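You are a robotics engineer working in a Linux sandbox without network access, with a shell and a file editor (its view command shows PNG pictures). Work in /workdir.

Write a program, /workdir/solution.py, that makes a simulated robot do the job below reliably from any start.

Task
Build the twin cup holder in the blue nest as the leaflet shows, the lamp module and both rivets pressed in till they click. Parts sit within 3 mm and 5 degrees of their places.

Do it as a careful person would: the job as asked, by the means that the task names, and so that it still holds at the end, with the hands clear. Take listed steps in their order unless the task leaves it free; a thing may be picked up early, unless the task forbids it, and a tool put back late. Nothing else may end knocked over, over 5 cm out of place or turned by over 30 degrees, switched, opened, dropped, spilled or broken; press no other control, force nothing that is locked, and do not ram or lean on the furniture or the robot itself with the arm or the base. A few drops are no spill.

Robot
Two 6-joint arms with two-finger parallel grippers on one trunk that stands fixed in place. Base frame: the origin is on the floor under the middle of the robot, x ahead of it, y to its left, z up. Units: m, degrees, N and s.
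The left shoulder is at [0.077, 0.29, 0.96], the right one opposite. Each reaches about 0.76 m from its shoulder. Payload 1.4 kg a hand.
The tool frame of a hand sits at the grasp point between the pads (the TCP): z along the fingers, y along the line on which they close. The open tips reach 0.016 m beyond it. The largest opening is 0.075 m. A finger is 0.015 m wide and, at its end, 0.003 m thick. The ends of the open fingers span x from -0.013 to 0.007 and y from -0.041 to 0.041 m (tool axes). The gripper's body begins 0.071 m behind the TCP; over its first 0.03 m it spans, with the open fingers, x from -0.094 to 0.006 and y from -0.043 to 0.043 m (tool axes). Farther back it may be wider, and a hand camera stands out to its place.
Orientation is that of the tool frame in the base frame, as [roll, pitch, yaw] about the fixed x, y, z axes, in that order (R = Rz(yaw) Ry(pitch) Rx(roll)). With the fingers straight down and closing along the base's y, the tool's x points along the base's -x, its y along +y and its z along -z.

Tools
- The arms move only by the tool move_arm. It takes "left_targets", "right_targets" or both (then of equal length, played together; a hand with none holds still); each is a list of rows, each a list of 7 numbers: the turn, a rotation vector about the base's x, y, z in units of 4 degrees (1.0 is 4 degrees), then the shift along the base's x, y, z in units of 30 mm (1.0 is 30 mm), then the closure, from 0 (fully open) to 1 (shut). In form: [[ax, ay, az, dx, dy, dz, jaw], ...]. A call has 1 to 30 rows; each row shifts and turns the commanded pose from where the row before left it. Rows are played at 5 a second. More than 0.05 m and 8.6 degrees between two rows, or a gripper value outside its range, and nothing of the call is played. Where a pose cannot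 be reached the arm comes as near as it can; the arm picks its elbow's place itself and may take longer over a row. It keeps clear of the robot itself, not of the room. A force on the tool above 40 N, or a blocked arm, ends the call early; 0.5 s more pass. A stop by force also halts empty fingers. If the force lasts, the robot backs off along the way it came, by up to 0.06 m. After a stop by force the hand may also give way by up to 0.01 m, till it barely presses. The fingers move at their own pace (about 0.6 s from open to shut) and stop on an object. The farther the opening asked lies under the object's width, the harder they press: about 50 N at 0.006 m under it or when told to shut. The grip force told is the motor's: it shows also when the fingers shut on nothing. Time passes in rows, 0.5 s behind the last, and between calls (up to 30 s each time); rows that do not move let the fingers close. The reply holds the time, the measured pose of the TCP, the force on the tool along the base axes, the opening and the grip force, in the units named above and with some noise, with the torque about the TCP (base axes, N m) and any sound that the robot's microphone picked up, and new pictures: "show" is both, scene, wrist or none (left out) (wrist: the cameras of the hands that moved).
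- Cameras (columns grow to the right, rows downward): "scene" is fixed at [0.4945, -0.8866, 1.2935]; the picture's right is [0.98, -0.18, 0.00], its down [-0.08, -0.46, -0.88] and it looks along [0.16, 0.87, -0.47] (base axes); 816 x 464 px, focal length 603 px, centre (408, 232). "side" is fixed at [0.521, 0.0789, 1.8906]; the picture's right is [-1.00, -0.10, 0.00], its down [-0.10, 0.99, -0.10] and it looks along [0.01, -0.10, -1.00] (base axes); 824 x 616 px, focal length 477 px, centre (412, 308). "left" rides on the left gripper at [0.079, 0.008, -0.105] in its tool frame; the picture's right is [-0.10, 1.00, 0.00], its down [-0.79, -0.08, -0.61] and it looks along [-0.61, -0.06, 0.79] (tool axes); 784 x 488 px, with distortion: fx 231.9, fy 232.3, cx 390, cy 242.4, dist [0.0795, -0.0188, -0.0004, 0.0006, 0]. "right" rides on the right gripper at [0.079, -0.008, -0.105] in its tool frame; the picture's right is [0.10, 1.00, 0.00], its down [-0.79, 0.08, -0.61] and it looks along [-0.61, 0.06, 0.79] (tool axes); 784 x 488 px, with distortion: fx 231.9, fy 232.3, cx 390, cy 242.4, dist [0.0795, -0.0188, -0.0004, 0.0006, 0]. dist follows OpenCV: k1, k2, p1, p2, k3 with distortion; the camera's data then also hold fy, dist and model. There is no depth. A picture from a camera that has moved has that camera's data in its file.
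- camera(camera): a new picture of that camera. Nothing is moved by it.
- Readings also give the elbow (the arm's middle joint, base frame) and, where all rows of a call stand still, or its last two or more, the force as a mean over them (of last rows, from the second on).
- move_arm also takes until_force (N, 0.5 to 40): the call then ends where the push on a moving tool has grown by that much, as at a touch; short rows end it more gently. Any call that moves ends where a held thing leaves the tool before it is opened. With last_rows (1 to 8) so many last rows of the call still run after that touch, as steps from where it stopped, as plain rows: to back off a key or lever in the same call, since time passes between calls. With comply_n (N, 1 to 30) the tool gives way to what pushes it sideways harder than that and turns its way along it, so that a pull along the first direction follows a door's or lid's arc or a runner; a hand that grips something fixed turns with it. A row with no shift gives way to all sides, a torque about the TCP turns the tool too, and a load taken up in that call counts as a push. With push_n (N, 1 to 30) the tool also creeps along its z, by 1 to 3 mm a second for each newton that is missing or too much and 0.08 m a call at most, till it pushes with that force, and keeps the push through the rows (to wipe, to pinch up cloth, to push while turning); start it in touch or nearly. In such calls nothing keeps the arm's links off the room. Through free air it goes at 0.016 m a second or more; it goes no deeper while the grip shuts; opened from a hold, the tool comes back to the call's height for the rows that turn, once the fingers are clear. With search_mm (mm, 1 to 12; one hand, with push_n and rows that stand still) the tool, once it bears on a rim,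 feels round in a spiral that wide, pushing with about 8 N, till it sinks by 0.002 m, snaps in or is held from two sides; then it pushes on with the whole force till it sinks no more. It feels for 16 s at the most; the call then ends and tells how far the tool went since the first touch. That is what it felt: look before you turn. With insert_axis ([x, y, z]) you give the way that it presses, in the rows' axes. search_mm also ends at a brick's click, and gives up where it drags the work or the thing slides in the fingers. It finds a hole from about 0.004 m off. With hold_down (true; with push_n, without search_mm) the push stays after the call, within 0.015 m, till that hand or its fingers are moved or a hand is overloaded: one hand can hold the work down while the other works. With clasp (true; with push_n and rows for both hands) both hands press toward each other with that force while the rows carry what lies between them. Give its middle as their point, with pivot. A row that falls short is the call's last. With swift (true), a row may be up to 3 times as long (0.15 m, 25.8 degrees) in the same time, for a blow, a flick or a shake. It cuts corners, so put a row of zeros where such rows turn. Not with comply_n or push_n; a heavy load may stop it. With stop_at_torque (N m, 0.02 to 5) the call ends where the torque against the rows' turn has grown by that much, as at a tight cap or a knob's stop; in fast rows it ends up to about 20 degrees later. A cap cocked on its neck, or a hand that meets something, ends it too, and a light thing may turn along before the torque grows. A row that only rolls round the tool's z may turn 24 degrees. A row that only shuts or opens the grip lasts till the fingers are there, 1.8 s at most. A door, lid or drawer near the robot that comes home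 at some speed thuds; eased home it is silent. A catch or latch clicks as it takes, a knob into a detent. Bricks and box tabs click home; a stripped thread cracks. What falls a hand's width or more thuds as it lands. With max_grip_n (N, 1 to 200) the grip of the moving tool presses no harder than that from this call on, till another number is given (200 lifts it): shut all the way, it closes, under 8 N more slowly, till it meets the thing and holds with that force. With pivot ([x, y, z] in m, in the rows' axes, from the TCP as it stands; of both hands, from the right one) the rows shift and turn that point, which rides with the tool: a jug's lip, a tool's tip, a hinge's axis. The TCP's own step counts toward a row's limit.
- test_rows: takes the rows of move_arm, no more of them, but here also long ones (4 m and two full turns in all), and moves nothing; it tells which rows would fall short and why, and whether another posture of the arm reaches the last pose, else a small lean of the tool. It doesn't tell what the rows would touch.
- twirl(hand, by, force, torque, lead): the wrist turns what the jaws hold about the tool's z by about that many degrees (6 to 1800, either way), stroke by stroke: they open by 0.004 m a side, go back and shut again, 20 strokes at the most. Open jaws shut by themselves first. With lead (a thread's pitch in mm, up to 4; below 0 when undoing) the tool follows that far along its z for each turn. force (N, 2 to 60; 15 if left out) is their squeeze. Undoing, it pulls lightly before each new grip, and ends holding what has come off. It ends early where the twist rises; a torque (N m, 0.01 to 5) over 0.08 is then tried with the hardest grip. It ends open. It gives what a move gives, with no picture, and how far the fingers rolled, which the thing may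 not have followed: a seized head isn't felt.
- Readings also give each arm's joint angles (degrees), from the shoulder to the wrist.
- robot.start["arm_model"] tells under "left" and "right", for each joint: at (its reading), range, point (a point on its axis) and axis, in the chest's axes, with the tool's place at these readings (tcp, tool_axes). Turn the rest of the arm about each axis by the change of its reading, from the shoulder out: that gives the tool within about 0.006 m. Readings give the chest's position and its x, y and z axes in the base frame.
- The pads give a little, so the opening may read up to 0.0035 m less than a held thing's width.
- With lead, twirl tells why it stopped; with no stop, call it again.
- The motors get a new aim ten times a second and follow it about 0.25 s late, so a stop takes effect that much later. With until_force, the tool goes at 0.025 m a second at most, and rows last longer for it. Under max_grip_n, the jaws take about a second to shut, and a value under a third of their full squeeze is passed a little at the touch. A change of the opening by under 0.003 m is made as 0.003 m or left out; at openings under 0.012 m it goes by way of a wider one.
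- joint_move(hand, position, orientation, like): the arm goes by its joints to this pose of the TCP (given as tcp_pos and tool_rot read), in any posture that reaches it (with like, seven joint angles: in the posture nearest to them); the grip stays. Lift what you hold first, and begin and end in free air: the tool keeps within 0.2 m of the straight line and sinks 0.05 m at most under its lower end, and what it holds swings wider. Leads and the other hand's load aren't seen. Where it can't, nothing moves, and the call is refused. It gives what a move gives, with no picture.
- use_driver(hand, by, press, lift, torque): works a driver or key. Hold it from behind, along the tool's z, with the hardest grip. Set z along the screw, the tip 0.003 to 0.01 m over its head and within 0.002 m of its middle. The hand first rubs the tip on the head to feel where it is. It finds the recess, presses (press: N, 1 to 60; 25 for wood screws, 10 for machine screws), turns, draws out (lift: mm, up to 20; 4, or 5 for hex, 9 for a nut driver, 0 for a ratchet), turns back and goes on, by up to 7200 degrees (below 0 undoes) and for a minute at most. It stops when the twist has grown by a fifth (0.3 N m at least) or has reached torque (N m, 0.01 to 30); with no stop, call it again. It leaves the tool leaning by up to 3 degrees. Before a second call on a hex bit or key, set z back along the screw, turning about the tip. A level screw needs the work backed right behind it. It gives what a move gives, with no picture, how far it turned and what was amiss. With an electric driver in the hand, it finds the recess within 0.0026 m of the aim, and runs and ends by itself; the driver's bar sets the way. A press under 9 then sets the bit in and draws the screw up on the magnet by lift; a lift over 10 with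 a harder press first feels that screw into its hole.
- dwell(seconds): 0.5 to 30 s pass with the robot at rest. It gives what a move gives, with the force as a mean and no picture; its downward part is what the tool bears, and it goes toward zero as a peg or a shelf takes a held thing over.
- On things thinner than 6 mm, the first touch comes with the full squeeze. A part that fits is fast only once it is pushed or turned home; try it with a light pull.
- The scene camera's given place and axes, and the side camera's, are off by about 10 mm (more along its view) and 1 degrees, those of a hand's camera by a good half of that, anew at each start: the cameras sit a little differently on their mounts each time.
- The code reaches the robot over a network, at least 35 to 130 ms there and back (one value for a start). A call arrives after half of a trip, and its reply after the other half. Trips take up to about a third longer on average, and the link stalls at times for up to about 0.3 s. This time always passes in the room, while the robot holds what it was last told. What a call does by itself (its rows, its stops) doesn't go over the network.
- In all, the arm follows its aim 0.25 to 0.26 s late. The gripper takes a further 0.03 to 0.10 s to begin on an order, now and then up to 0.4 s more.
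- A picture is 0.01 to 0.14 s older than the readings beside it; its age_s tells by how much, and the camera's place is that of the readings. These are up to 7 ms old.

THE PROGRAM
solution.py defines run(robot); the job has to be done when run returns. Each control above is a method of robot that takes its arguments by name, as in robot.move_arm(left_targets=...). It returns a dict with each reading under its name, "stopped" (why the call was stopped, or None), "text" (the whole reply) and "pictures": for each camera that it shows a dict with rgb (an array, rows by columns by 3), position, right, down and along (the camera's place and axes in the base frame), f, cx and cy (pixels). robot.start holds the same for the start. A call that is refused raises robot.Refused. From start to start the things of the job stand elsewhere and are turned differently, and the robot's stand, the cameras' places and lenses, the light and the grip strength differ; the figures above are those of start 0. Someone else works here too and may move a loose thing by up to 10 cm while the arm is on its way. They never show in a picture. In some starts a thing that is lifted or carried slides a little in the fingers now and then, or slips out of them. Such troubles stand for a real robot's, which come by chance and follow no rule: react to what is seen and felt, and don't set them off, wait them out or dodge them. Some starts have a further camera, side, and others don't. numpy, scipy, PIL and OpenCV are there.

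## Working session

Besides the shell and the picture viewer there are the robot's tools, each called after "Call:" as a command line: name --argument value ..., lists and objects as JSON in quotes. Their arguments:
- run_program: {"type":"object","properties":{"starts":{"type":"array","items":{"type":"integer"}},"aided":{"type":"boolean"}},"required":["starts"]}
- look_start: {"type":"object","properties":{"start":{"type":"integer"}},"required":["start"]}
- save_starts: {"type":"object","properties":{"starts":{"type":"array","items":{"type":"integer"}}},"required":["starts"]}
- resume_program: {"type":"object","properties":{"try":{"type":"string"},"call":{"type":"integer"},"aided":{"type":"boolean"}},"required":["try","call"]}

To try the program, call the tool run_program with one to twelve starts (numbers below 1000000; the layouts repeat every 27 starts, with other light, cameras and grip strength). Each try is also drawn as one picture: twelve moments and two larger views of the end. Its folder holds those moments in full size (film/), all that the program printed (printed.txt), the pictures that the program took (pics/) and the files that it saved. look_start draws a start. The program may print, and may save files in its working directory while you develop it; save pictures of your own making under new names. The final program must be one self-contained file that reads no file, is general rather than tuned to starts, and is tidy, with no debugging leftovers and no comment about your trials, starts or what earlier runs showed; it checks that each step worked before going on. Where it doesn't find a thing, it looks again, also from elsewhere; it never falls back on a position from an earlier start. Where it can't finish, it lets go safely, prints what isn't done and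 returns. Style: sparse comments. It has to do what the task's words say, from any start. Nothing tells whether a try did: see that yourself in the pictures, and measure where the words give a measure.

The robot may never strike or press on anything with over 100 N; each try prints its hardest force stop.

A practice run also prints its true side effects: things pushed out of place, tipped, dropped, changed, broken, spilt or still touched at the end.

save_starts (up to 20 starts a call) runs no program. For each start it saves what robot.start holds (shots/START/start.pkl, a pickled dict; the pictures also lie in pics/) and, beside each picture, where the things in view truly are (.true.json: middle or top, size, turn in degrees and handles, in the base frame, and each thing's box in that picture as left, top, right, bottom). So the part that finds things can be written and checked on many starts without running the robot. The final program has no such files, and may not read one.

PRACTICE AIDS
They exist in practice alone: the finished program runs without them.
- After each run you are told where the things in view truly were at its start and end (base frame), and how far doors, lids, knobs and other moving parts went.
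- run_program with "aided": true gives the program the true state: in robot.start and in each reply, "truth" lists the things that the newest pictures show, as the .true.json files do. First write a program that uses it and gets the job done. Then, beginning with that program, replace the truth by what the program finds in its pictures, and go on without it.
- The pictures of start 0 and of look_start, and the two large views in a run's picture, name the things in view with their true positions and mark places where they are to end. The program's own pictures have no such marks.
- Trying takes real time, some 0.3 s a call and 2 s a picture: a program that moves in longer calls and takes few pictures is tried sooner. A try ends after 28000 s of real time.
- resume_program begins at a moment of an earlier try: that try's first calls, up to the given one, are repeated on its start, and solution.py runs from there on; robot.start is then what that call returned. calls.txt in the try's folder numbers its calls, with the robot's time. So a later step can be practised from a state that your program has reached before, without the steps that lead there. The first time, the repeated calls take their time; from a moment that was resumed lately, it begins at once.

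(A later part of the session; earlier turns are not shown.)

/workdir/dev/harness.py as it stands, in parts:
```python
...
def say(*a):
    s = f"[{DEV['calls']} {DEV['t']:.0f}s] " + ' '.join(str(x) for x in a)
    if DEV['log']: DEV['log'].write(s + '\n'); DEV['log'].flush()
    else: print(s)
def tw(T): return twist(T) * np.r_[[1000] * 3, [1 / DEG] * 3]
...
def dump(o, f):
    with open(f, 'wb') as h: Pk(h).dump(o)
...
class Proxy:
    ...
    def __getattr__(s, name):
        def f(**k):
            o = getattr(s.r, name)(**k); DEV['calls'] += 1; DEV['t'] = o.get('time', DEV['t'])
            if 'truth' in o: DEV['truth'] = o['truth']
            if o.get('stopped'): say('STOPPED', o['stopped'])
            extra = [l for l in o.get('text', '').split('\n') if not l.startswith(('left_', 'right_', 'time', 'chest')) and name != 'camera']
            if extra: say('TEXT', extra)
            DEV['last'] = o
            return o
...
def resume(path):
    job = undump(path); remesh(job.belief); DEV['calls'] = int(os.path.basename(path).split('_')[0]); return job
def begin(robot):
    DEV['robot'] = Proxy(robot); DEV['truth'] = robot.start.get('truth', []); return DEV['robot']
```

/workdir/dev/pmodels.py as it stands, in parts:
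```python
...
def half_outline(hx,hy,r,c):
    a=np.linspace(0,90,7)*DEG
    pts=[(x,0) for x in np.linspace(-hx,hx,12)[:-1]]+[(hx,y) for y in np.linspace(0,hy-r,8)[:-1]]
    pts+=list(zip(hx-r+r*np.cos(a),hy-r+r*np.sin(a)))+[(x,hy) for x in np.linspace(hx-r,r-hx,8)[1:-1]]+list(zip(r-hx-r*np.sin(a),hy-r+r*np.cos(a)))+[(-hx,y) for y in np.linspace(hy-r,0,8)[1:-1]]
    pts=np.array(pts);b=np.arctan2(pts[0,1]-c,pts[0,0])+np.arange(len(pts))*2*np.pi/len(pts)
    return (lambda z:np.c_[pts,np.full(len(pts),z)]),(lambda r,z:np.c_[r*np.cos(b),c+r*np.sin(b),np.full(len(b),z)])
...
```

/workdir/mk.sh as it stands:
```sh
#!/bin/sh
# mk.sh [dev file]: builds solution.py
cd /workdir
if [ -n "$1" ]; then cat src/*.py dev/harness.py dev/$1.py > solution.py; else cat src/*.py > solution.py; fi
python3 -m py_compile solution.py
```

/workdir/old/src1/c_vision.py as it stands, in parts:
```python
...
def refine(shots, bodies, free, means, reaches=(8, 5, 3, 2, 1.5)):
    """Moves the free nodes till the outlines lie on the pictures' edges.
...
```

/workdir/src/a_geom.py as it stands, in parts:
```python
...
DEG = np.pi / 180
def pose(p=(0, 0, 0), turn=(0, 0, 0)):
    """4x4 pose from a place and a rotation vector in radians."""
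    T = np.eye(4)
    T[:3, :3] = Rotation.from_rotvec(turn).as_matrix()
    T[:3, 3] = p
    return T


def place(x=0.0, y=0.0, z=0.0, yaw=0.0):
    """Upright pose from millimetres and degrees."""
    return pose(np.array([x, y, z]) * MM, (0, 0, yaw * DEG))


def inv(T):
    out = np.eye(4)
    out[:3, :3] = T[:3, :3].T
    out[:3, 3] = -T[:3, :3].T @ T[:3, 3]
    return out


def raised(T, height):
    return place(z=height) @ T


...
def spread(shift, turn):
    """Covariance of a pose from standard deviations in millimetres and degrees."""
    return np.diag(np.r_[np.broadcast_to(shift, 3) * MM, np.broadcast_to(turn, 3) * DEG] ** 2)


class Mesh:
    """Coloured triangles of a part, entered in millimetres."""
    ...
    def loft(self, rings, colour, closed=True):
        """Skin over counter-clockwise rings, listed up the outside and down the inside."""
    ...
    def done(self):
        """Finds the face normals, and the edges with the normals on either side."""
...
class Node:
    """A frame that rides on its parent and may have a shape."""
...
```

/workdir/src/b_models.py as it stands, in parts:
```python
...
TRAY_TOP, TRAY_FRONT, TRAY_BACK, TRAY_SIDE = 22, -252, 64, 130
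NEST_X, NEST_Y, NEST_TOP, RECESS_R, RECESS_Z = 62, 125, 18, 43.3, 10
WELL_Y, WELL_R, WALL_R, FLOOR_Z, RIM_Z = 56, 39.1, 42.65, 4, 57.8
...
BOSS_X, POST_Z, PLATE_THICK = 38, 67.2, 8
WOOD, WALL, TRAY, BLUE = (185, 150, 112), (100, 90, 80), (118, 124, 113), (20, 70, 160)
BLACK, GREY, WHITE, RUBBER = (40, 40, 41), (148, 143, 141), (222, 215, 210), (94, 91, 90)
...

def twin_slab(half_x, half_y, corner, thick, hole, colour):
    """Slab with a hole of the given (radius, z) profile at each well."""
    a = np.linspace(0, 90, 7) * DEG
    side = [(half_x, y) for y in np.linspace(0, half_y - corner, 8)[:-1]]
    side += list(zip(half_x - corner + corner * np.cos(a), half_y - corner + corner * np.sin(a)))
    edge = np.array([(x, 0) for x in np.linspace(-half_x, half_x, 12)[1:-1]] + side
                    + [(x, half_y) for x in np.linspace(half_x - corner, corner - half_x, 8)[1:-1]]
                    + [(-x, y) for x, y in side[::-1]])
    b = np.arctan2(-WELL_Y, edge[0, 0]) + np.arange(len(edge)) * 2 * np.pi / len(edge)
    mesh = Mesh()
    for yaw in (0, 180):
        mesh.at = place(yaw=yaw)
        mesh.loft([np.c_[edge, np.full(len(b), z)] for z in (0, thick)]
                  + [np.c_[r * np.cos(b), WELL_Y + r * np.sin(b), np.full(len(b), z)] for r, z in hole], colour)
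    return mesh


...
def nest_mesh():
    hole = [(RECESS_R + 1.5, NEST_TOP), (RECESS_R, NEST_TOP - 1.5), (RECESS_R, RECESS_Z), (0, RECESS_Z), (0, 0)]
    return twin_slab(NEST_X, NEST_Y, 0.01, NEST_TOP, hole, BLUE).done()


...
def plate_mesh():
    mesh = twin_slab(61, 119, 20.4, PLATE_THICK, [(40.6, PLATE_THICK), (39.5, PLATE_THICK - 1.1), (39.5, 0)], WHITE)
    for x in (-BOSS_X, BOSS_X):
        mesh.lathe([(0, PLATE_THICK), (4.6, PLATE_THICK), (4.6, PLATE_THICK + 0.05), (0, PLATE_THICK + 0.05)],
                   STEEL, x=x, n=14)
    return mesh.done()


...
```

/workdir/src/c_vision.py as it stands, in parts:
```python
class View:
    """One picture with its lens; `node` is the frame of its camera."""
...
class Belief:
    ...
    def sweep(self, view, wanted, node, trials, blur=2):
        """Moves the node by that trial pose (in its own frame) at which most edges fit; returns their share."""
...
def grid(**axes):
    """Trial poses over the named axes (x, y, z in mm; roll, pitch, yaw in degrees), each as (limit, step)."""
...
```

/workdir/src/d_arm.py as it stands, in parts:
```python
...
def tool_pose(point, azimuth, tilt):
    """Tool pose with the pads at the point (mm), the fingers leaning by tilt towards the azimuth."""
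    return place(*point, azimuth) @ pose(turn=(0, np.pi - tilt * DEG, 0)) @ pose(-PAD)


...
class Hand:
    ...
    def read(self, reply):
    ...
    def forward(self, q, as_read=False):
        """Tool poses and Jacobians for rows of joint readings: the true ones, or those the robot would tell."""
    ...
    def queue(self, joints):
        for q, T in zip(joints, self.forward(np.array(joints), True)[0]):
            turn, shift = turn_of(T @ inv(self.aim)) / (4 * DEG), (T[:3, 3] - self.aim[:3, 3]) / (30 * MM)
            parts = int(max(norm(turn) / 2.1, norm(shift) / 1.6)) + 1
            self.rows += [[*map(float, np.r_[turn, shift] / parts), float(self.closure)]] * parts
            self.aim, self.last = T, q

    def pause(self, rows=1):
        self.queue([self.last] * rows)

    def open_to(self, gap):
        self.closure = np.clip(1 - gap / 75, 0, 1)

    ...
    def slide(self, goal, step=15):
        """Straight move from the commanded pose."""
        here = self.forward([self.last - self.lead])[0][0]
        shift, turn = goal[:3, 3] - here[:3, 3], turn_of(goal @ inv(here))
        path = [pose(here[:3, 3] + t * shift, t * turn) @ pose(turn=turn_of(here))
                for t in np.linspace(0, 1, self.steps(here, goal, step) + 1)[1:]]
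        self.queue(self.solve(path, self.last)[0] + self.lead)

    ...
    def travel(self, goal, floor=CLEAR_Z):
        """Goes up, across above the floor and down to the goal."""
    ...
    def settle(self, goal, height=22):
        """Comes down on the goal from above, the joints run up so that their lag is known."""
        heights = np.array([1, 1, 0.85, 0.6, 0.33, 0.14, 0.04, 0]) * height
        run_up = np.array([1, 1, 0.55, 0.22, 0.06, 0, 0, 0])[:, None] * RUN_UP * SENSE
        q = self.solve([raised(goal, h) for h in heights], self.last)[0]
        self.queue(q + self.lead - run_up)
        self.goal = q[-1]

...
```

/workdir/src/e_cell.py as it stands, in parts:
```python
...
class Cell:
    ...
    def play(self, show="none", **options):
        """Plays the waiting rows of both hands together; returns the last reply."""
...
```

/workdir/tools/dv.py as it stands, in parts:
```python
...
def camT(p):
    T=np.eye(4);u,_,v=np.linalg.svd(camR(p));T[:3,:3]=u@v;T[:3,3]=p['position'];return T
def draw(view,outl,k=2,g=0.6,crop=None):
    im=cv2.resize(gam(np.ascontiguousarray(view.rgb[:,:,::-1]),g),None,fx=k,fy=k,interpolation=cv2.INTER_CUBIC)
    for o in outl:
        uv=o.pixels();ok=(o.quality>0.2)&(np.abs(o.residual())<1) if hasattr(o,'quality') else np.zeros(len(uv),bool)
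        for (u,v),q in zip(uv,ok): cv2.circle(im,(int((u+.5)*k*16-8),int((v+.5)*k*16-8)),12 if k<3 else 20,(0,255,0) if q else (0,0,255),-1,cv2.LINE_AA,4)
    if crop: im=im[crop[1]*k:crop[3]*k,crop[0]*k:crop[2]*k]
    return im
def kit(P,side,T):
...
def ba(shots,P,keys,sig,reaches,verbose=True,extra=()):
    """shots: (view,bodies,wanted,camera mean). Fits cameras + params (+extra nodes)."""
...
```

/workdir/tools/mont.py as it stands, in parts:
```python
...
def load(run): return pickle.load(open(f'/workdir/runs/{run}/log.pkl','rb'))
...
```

View /workdir/v/m.png

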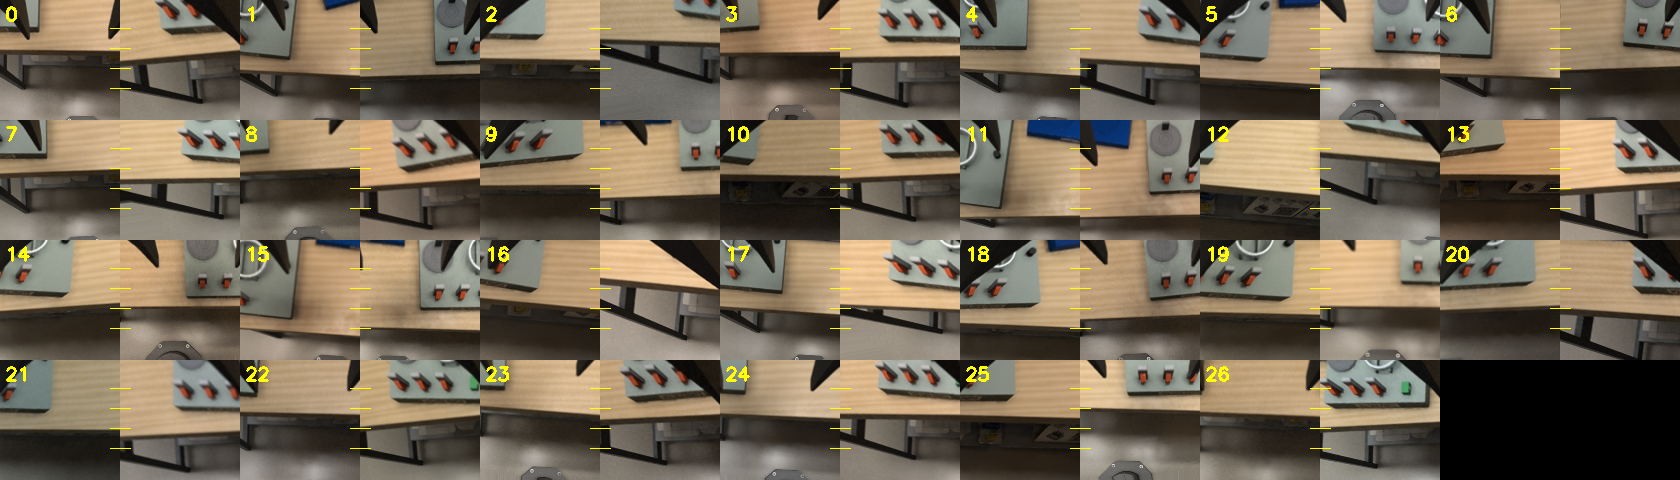

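View /workdir/v/m2.png

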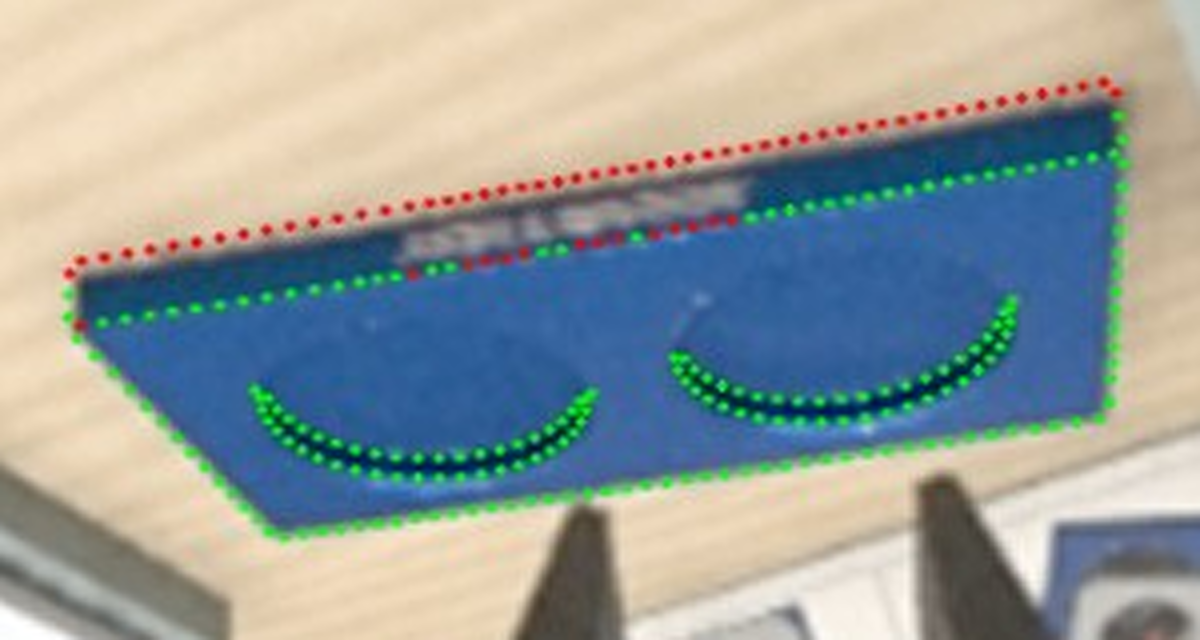

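```bash
cd /workdir/tools && cat > fit9.py <<'EOF'
from dv import *
L=load('008_start0')
P=pickle.load(open('/workdir/dev/ba1.pkl','rb'))[0];P['az0']=7
P.update(nz0=2,nr=43.3,nc=1.5,nd=8,ncc=56,nhx=62,nhy=125)
def nest(P):
    g=type('G',(),P);m=Mesh();o,h=half_outline(g.nhx,g.nhy,0.01,g.ncc)
    for s in(0,180):
        m.at=place(yaw=s)
        m.loft([o(g.nz0),o(18),h(g.nr+g.nc,18),h(g.nr,18-g.nc),h(g.nr,18-g.nd),h(0,18-g.nd),h(0,g.nz0)],BLUE)
    return m.done()
KR=kit(P,'right',place(688,-251,762,-2));KL=kit(P,'left',place(686,341,762,-1))
N=Node('nest',None,place(648,32,740,-4),spread((2,2,0),(0,0,1)),nest(P));N.gen=nest
B=KR+KL+[N];S=[]
for i in(21,22,17,15,18):
    l=L[i];mean=camT(l['pic']);r=l['read'];tcp=np.r_[r['right_tcp_pos']]
    D=pose(tcp+[.0005,-.002,-.010],np.radians([.9,5.7,-3]))@pose(-tcp)
    n=Node('cam',None,D@mean,spread(8,3));mean=n.local.copy();v=View(l['pic'],n);v.size[1]=(215 if i>20 else 300)
    s=sweep([(v,B)],B,n,grid(roll=(3,1),pitch=(3,1),yaw=(3,1)),3)
    s=sweep([(v,B)],B,n,grid(x=(6,2),y=(6,2),z=(8,4),roll=(1,1),pitch=(1,1)),2)
    o,C=refine([(v,B)],B,[n],[mean],(8,6,4));S.append((v,B,B,mean))
outs=ba(S,P,['nz0','nr','nc','nd','ncc','nhx','nhy'],2,(8,6,5,4,3,3,2,2,1.5),extra=[(N,N.local.copy()),(KL[0],KL[0].local.copy())])
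cv2.imwrite('/workdir/v/m.png',np.vstack([draw(S[0][0],[outs[0]],3,crop=(180,40,780,260)),draw(S[1][0],[outs[1]],3,crop=(180,60,780,260)),draw(S[2][0],[outs[2]],3,crop=(180,200,780,330))]))
EOF
python3 fit9.py
```

```text
8 median 0.28 6489
6 median 0.341 6340
5 median 0.295 6174
4 median 0.269 5999
3 median 0.243 5840
3 median 0.235 5837
2 median 0.213 5599
2 median 0.206 5596
1.5 median 0.203 5478
nz0=2.47, nr=42.59, nc=1.43, nd=8.44, ncc=55.63?, nhx=61.93?, nhy=124.25?
```

View /workdir/v/m.png

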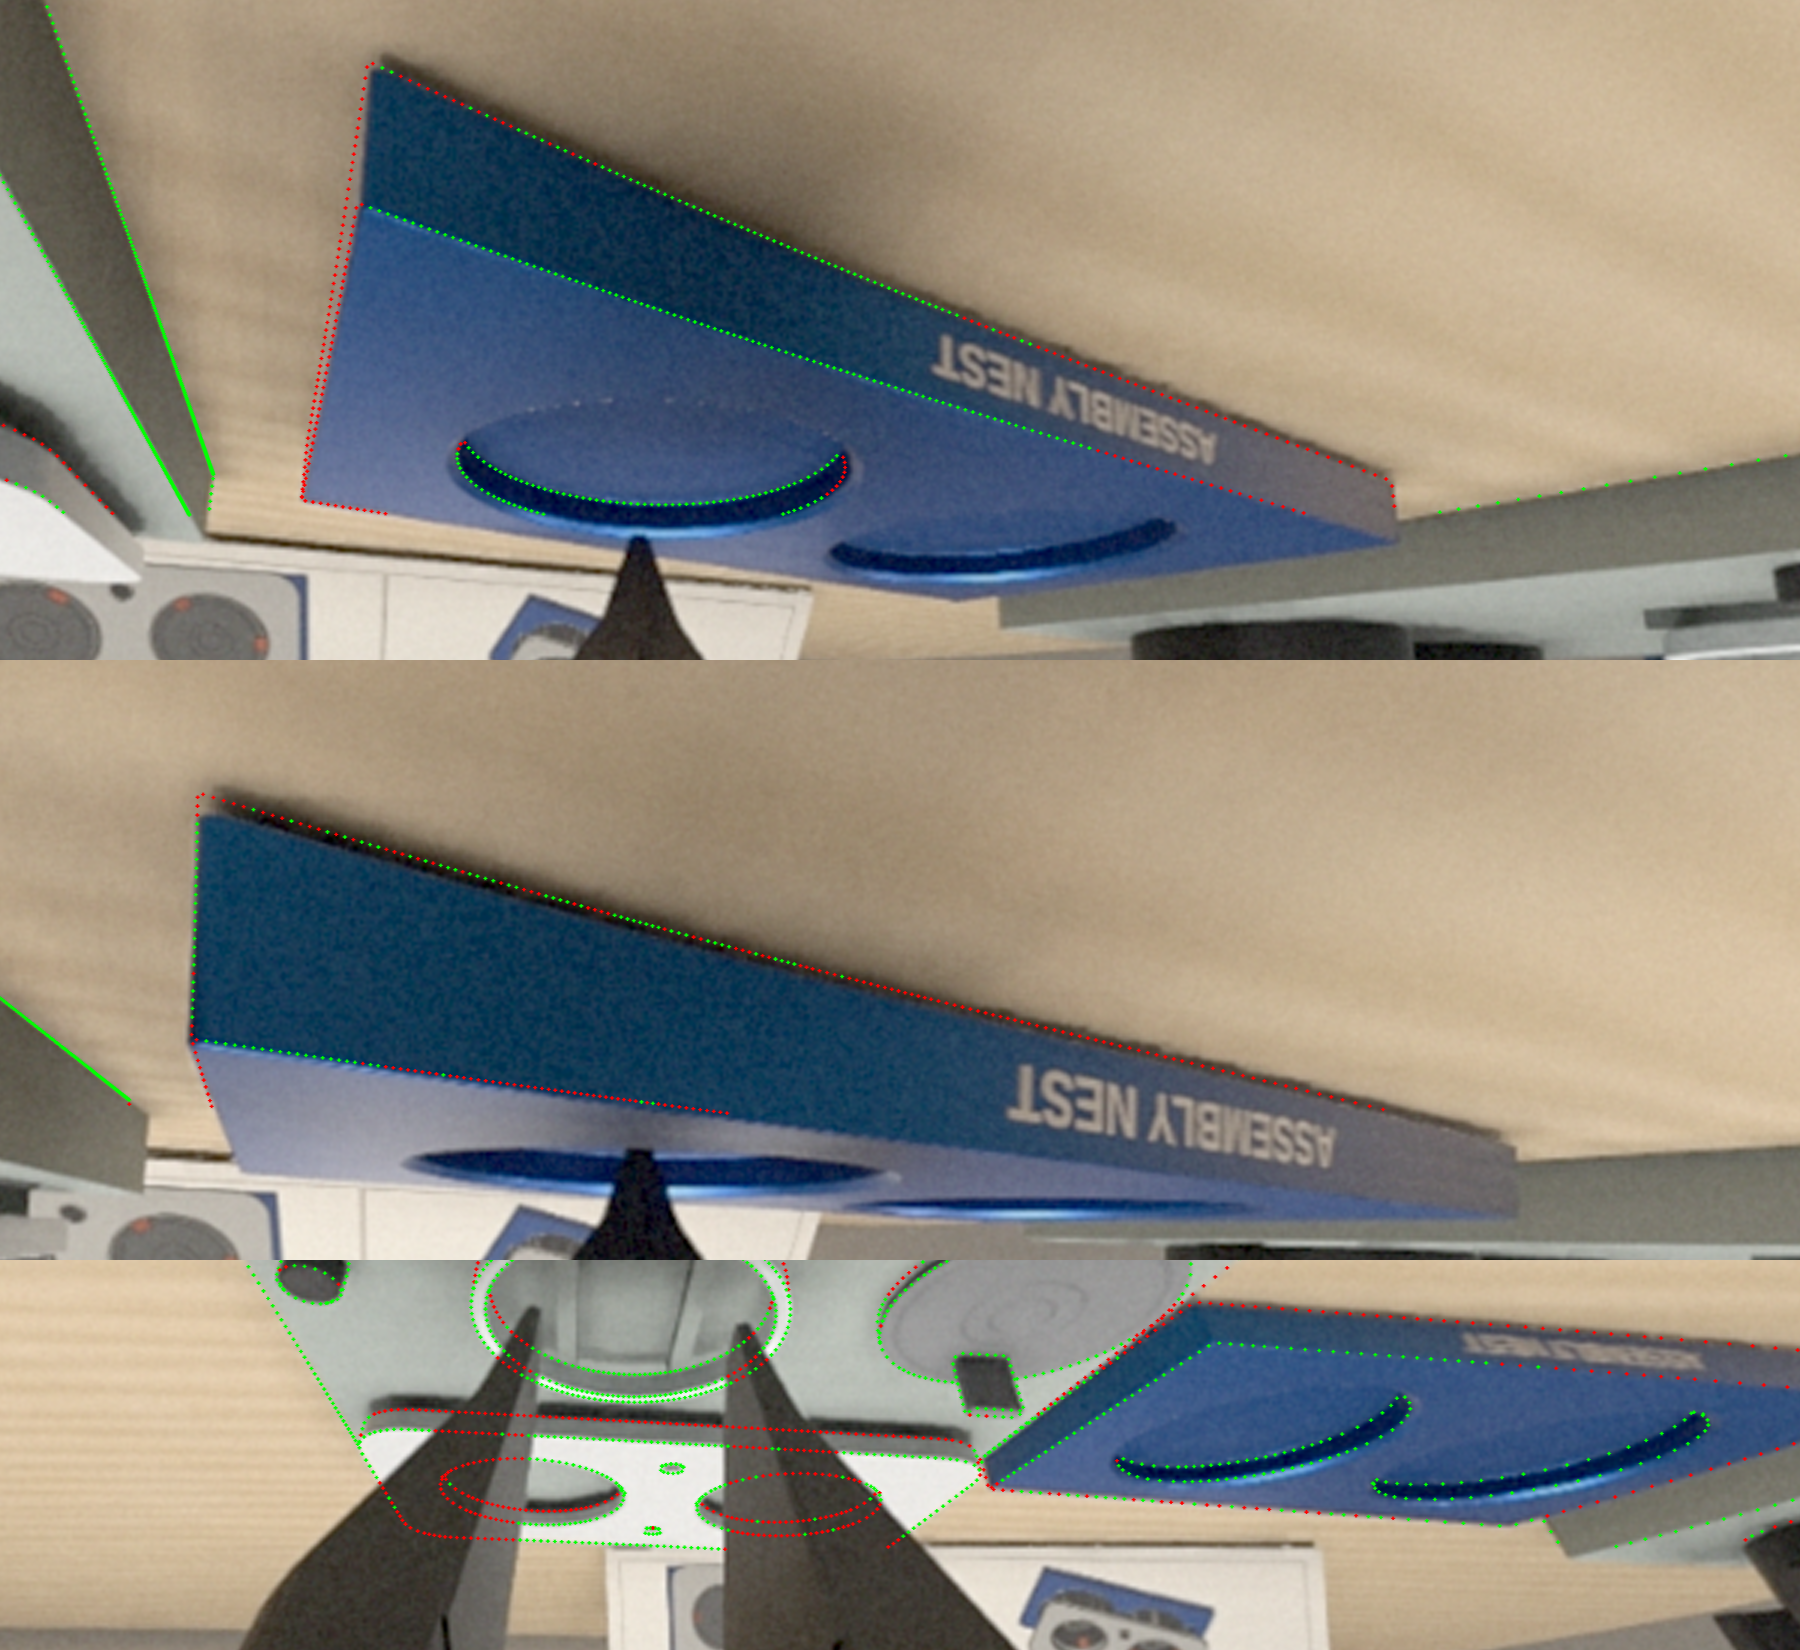

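```bash
cd /workdir && python3 - <<'EOF'
s=open('src/b_models.py').read()
s=s.replace('''(RECESS_R, RECESS_Z), (0, RECESS_Z), (0, 0)]
    return twin_slab(NEST_X, NEST_Y, 0.01, NEST_TOP, hole, BLUE).done()''','''(RECESS_R, RECESS_Z), (0, RECESS_Z), (0, 3)]
    return twin_slab(NEST_X, NEST_Y, 0.01, (3, NEST_TOP), hole, BLUE).done()''')
s=s.replace("corner, thick, hole","corner, levels, hole").replace("for z in (0, thick)]","for z in levels]")
s=s.replace("    mesh = twin_slab(61, 119, 20.4, PLATE_THICK, [(40.6, PLATE_THICK), (39.5, PLATE_THICK - 1.1), (39.5, 0)], WHITE)","    hole = [(40.6, PLATE_THICK), (39.5, PLATE_THICK - 1.1), (39.5, 0)]\n    mesh = twin_slab(61, 119, 20.4, (0, PLATE_THICK), hole, WHITE)")
s=s.replace("43.3, 10","43.1, 10")
open('src/b_models.py','w').write(s)
s=open('dev/harness.py').read()
s=s.replace("'time', 'chest'))","'time', 'chest', 'left joints', 'right joints'))")
open('dev/harness.py','w').write(s)
EOF
cat > dev/t2.py <<'EOF'
def run(robot):
    begin(robot);c = resume('/workdir/runs/010_start2/ck/006_survey.pkl')
    h=c.hands[1];rec=[]
    for hand in c.hands: hand.read(robot.start)
    K=np.array([80,80,80,10,10,10.])
    h.open_to(0)
    for tilt,az in((35,0),(15,50)):
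        T=tool_pose((470,-60,748),az,tilt)
        h.travel(raised(T,30));c.play()
        for k in range(3):
            h.settle(raised(T,12));g=h.goal;c.play();say('settle',(h.q-g),tw(inv(raised(T,12))@h.tool.T),h.lead)
        h.slide(raised(T,-8),8);c.play();q0=h.q.copy();p0=h.tool.T[:3,3].copy()
        J=h.forward([q0])[1][0];tip=h.tool.T[:3,:3]@[.006,0,.016]
        for F in([0,0,-4],[0,0,-8],[0,0,-14],[0,0,-20],[6,0,-20],[-6,0,-20],[0,6,-20],[0,-6,-20],[0,0,-20],[0,0,-12],[0,0,-6]):
            F=np.array(F,float);q=q0+J.T@np.r_[F,np.cross(tip,F)]/K/DEG
            h.queue(np.linspace(h.last,q,3)[1:]);h.pause(3);o=c.play()
            w=np.r_[o.get('right_mean force',h.force),o['right_torque']]
            rec.append((h.last-h.q,h.forward([h.q],True)[1][0].T@w));say(F,'read',w,'dq',h.last-h.q,'moved',(h.tool.T[:3,3]-p0)*1000)
        h.slide(raised(T,40),15);c.play()
    X=np.array([r[0] for r in rec])*DEG;Y=np.array([r[1] for r in rec])
    for j in range(6):
        k=np.polyfit(X[:,j],Y[:,j],1);say(j,k,np.std(Y[:,j]-np.polyval(k,X[:,j])).round(2))
    pickle.dump(rec,open('rec.pkl','wb'))
EOF
./mk.sh t2; cat runs/010_start2/calls.txt | cut -c1-150
```

```text
1 2.9 s move_arm
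2 3.8 s move_arm
3 5.5 s move_arm
4 8.3 s move_arm
5 9.1 s move_arm
6 11.1 s move_arm
```

Call:
resume_program --try "010_start2" --call 6

```text
start 2: the program ran to its end; ended at 76 s after 34 calls; force stops 0; side effects: none; picture: runs/011_start2/film.png
truly, at the start (base frame, m): assembly nest middle [0.681, 0.002, 0.749], turned -106.0 degrees; holder housing middle [0.689, 0.289, 0.798], turned -90.0 degrees; trim plate middle [0.691, -0.325, 0.773], turned -96.0 degrees; well mat middle [0.555, 0.376, 0.774], turned -90.0 degrees; light ring middle [0.555, 0.265, 0.773], turned -90.0 degrees; centring finger middle [0.463, 0.38, 0.774], turned -90.0 degrees; centring finger middle [0.462, 0.325, 0.774], turned -90.0 degrees; centring finger middle [0.462, 0.27, 0.774], turned -90.0 degrees; well mat middle [0.567, -0.224, 0.774], turned -96.0 degrees; light ring middle [0.555, -0.335, 0.773], turned -96.0 degrees; centring finger middle [0.475, -0.212, 0.774], turned -96.0 degrees; centring finger middle [0.47, -0.267, 0.774], turned -96.0 degrees; centring finger middle [0.464, -0.321, 0.774], turned -96.0 degrees; push rivet middle [0.554, 0.179, 0.758], turned -90.0 degrees; push rivet middle [0.546, -0.42, 0.758], turned -96.0 degrees; lamp module middle [0.463, -0.387, 0.761], turned -96.0 degrees
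truly, at the end (base frame, m): assembly nest middle [0.681, 0.002, 0.749], turned -106.0 degrees; holder housing middle [0.689, 0.289, 0.798], turned -90.0 degrees; trim plate middle [0.691, -0.325, 0.773], turned -96.0 degrees; well mat middle [0.555, 0.376, 0.774], turned -90.0 degrees; light ring middle [0.555, 0.265, 0.773], turned -90.0 degrees; centring finger middle [0.463, 0.38, 0.774], turned -90.0 degrees; centring finger middle [0.462, 0.325, 0.774], turned -90.0 degrees; centring finger middle [0.462, 0.27, 0.774], turned -90.0 degrees; well mat middle [0.567, -0.224, 0.774], turned -96.0 degrees; light ring middle [0.555, -0.335, 0.773], turned -96.0 degrees; centring finger middle [0.475, -0.212, 0.774], turned -96.0 degrees; centring finger middle [0.47, -0.267, 0.774], turned -96.0 degrees; centring finger middle [0.464, -0.321, 0.774], turned -96.0 degrees; push rivet middle [0.554, 0.179, 0.758], turned -90.0 degrees; push rivet middle [0.546, -0.42, 0.758], turned -96.0 degrees; lamp module middle [0.463, -0.387, 0.761], turned -96.0 degrees
```

```bash
cd /workdir; ls; ls runs; cat runs/011_start2/log.txt | cut -c1-220 | tail -120
```

```text
__pycache__
dev
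mk.sh
old
pics
runs
shots
solution.py
src
start0
tools
v
003_start0
004_start11
005_start11
006_start0
007_start0
007_start1
007_start2
008_start0
009_start0
009_start11
009_start2
009_start26
010_start2
011_start2
[8 16s] settle [ 0.05 -0.1  -0.2   0.23  0.06  0.37] [-1.22  0.98 -0.88 -0.01 -0.09  0.35] [ 0.24  0.7   0.55 -0.78  0.48  0.29]
[9 18s] settle [ 0.   -0.06  0.14 -0.    0.02 -0.17] [ 0.64 -0.61 -0.17  0.06  0.06 -0.2 ] [ 0.24  0.73  0.48 -0.78  0.47  0.38]
[10 20s] settle [ 0.02  0.03  0.18 -0.61  0.07 -0.11] [-0.68  0.49  0.63 -0.14 -0.37  0.01] [ 0.23  0.71  0.39 -0.29  0.44  0.44]
[12 23s] [ 0.  0. -4.] read [-0.33 -0.38  4.11 -0.01  0.04  0.  ] dq [ 0.05  1.36  0.87  1.77 -0.54  0.06] moved [-0.31 -0.1   0.42]
[13 25s] [ 0.  0. -8.] read [-0.18 -1.01  8.12 -0.02  0.    0.07] dq [ 0.03  2.6   1.6   3.82 -1.06  0.15] moved [-1.21  0.1  -0.46]
[14 26s] [  0.   0. -14.] read [-0.83 -1.17 12.86 -0.01 -0.01  0.02] dq [ 0.03  4.35  2.74  6.62 -1.94  0.12] moved [-3.14 -0.5  -2.58]
[15 28s] [  0.   0. -20.] read [ 0.34  0.26 18.16 -0.08  0.   -0.01] dq [ 0.08  6.16  3.83  9.65 -2.88  0.12] moved [-4.26 -1.19 -4.23]
[16 30s] [  6.   0. -20.] read [-5.17  0.27 19.68 -0.06  0.11 -0.05] dq [-0.73  5.43  2.36  3.47 -0.39  0.09] moved [-0.48 -2.67 -2.83]
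[17 32s] STOPPED stopped in row 7 (right hand): the arm was blocked (hand on something outside); the commanded pose is now the measured one
[17 32s] TEXT ['stops so far: 1', 'stopped in row 7 (right hand): the arm was blocked (hand on something outside); the commanded pose is now the measured one']
[17 32s] [ -6.   0. -20.] read [ 6.16  2.18 18.09  0.02 -0.13 -0.04] dq [0. 0. 0. 0. 0. 0.] moved [4.07 1.9  2.72]
[18 34s] TEXT ['stops so far: 1']
[18 34s] [  0.   6. -20.] read [-0.99 -6.51 21.7  -0.22 -0.05 -0.08] dq [ 1.42  5.43  3.12  5.28 -8.02  1.6 ] moved [-4.03  4.27 -3.94]
[19 37s] STOPPED stopped in row 7 (right hand): the arm was blocked (hand on something outside); the commanded pose is now the measured one
[19 37s] TEXT ['stops so far: 2', 'stopped in row 7 (right hand): the arm was blocked (hand on something outside); the commanded pose is now the measured one']
[19 37s] [  0.  -6. -20.] read [-1.9   2.86 22.49  0.03 -0.11 -0.03] dq [0. 0. 0. 0. 0. 0.] moved [5.12 1.8  1.9 ]
[20 39s] TEXT ['stops so far: 2']
[20 39s] [  0.   0. -20.] read [-0.82 -0.28 21.45 -0.04  0.    0.01] dq [-0.05  5.53  4.48  9.27 -2.83  0.21] moved [-4.24  0.18 -6.65]
[21 40s] TEXT ['stops so far: 2']
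[21 40s] [  0.   0. -12.] read [ 0.71  0.7  14.16 -0.01  0.03 -0.01] dq [-0.03  3.28  3.02  5.51 -1.72  0.13] moved [-0.9   1.18 -2.79]
[22 42s] TEXT ['stops so far: 2']
[22 42s] [ 0.  0. -6.] read [0.74 0.9  8.38 0.02 0.01 0.01] dq [ 0.    1.51  1.94  2.64 -0.87  0.11] moved [ 1.32  1.58 -0.58]
[23 44s] TEXT ['stops so far: 2']
[24 48s] TEXT ['stops so far: 2']
[25 50s] TEXT ['stops so far: 2']
[25 50s] settle [ 0.63  0.2   2.03  0.05  1.78 -0.57] [14.95  3.99  6.28  0.78  2.73 -1.02] [-0.27  0.61 -1.24 -0.31 -0.99  0.89]
[26 53s] TEXT ['stops so far: 2']
[26 53s] settle [ 0.16  0.12  0.02  0.31  0.57 -0.19] [ 2.03  0.16  0.58  0.35  0.61 -0.32] [-0.35  0.56 -1.25 -0.56 -1.45  0.99]
[27 55s] TEXT ['stops so far: 2']
[27 55s] settle [-0.02 -0.32  0.56 -0.54 -0.06 -0.11] [-0.05 -0.05 -0.36  0.05 -0.31 -0.12] [-0.34  0.82 -1.69 -0.13 -1.42  1.05]
[28 56s] TEXT ['stops so far: 2']
[29 58s] TEXT ['stops so far: 2']
[29 58s] [ 0.  0. -4.] read [ 5.5   2.48  7.11 -0.06  0.18  0.  ] dq [-0.62  1.4   0.5   0.51 -1.57 -0.01] moved [-0.53  0.32  0.16]
[30 60s] TEXT ['stops so far: 2']
[30 60s] [ 0.  0. -8.] read [ 3.72  2.39 11.36 -0.06  0.17 -0.06] dq [-0.64  2.64  1.03  1.06 -1.75  0.16] moved [-0.73 -0.28 -0.83]
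[31 61s] TEXT ['stops so far: 2']
[31 61s] [  0.   0. -14.] read [ 2.95  1.53 17.11 -0.05  0.22 -0.06] dq [-0.7   4.45  1.95  1.76 -1.72  0.12] moved [-1.62 -0.08 -2.21]
[32 63s] TEXT ['stops so far: 2']
[32 63s] [  0.   0. -20.] read [ 1.26  0.79 21.87 -0.09  0.14 -0.04] dq [-0.69  6.16  2.93  2.31 -1.73  0.15] moved [-2.73 -0.77 -4.16]
[33 64s] TEXT ['stops so far: 2']
[33 64s] [  6.   0. -20.] read [-5.55 -0.19 21.    0.03  0.24 -0.02] dq [-1.39  5.55  1.46 -5.02  1.01 -1.1 ] moved [ 1.01 -3.06 -2.73]
[34 66s] TEXT ['stops so far: 2']
[34 66s] [ -6.   0. -20.] read [ 3.55 -0.49 21.7  -0.03  0.   -0.01] dq [ 0.04  7.08  3.75  9.88 -4.48  1.45] moved [-7.99  0.15 -5.77]
[35 68s] TEXT ['stops so far: 2']
[35 68s] [  0.   6. -20.] read [ 2.68 -3.45 21.68 -0.28  0.18 -0.08] dq [ 0.76  6.26  1.25 -0.99 -6.78  1.18] moved [-3.05  3.2  -2.93]
[36 70s] TEXT ['stops so far: 2']
[36 70s] [  0.  -6. -20.] read [-1.1   4.44 21.5   0.08  0.16  0.02] dq [-2.24  6.49  3.64  6.21  3.09 -0.69] moved [-4.11 -5.73 -5.79]
[37 71s] TEXT ['stops so far: 2']
[37 71s] [  0.   0. -20.] read [ 0.96  0.84 22.39 -0.09  0.17 -0.07] dq [-0.69  6.13  2.94  2.31 -2.01  0.26] moved [-2.24 -1.57 -4.34]
[38 73s] TEXT ['stops so far: 2']
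[38 73s] [  0.   0. -12.] read [ 0.73  1.03 14.85 -0.05  0.09 -0.04] dq [-0.68  3.81  1.72  1.42 -1.97  0.33] moved [-0.93 -0.88 -1.69]
[39 75s] TEXT ['stops so far: 2']
[39 75s] [ 0.  0. -6.] read [ 3.28  2.33  9.38 -0.1   0.11 -0.06] dq [-0.61  2.19  0.4   1.15 -2.03  0.37] moved [ 0.06 -1.28 -0.35]
[40 76s] TEXT ['stops so far: 2']
[40 76s] 0 [-65.15  -0.37] 0.64
[40 76s] 1 [-35.85  -5.07] 2.15
[40 76s] 2 [-10.53  -4.13] 1.54
[40 76s] 3 [-3.11 -0.91] 0.75
[40 76s] 4 [-9.75 -0.08] 0.26
[40 76s] 5 [-9.85  0.05] 0.07
```

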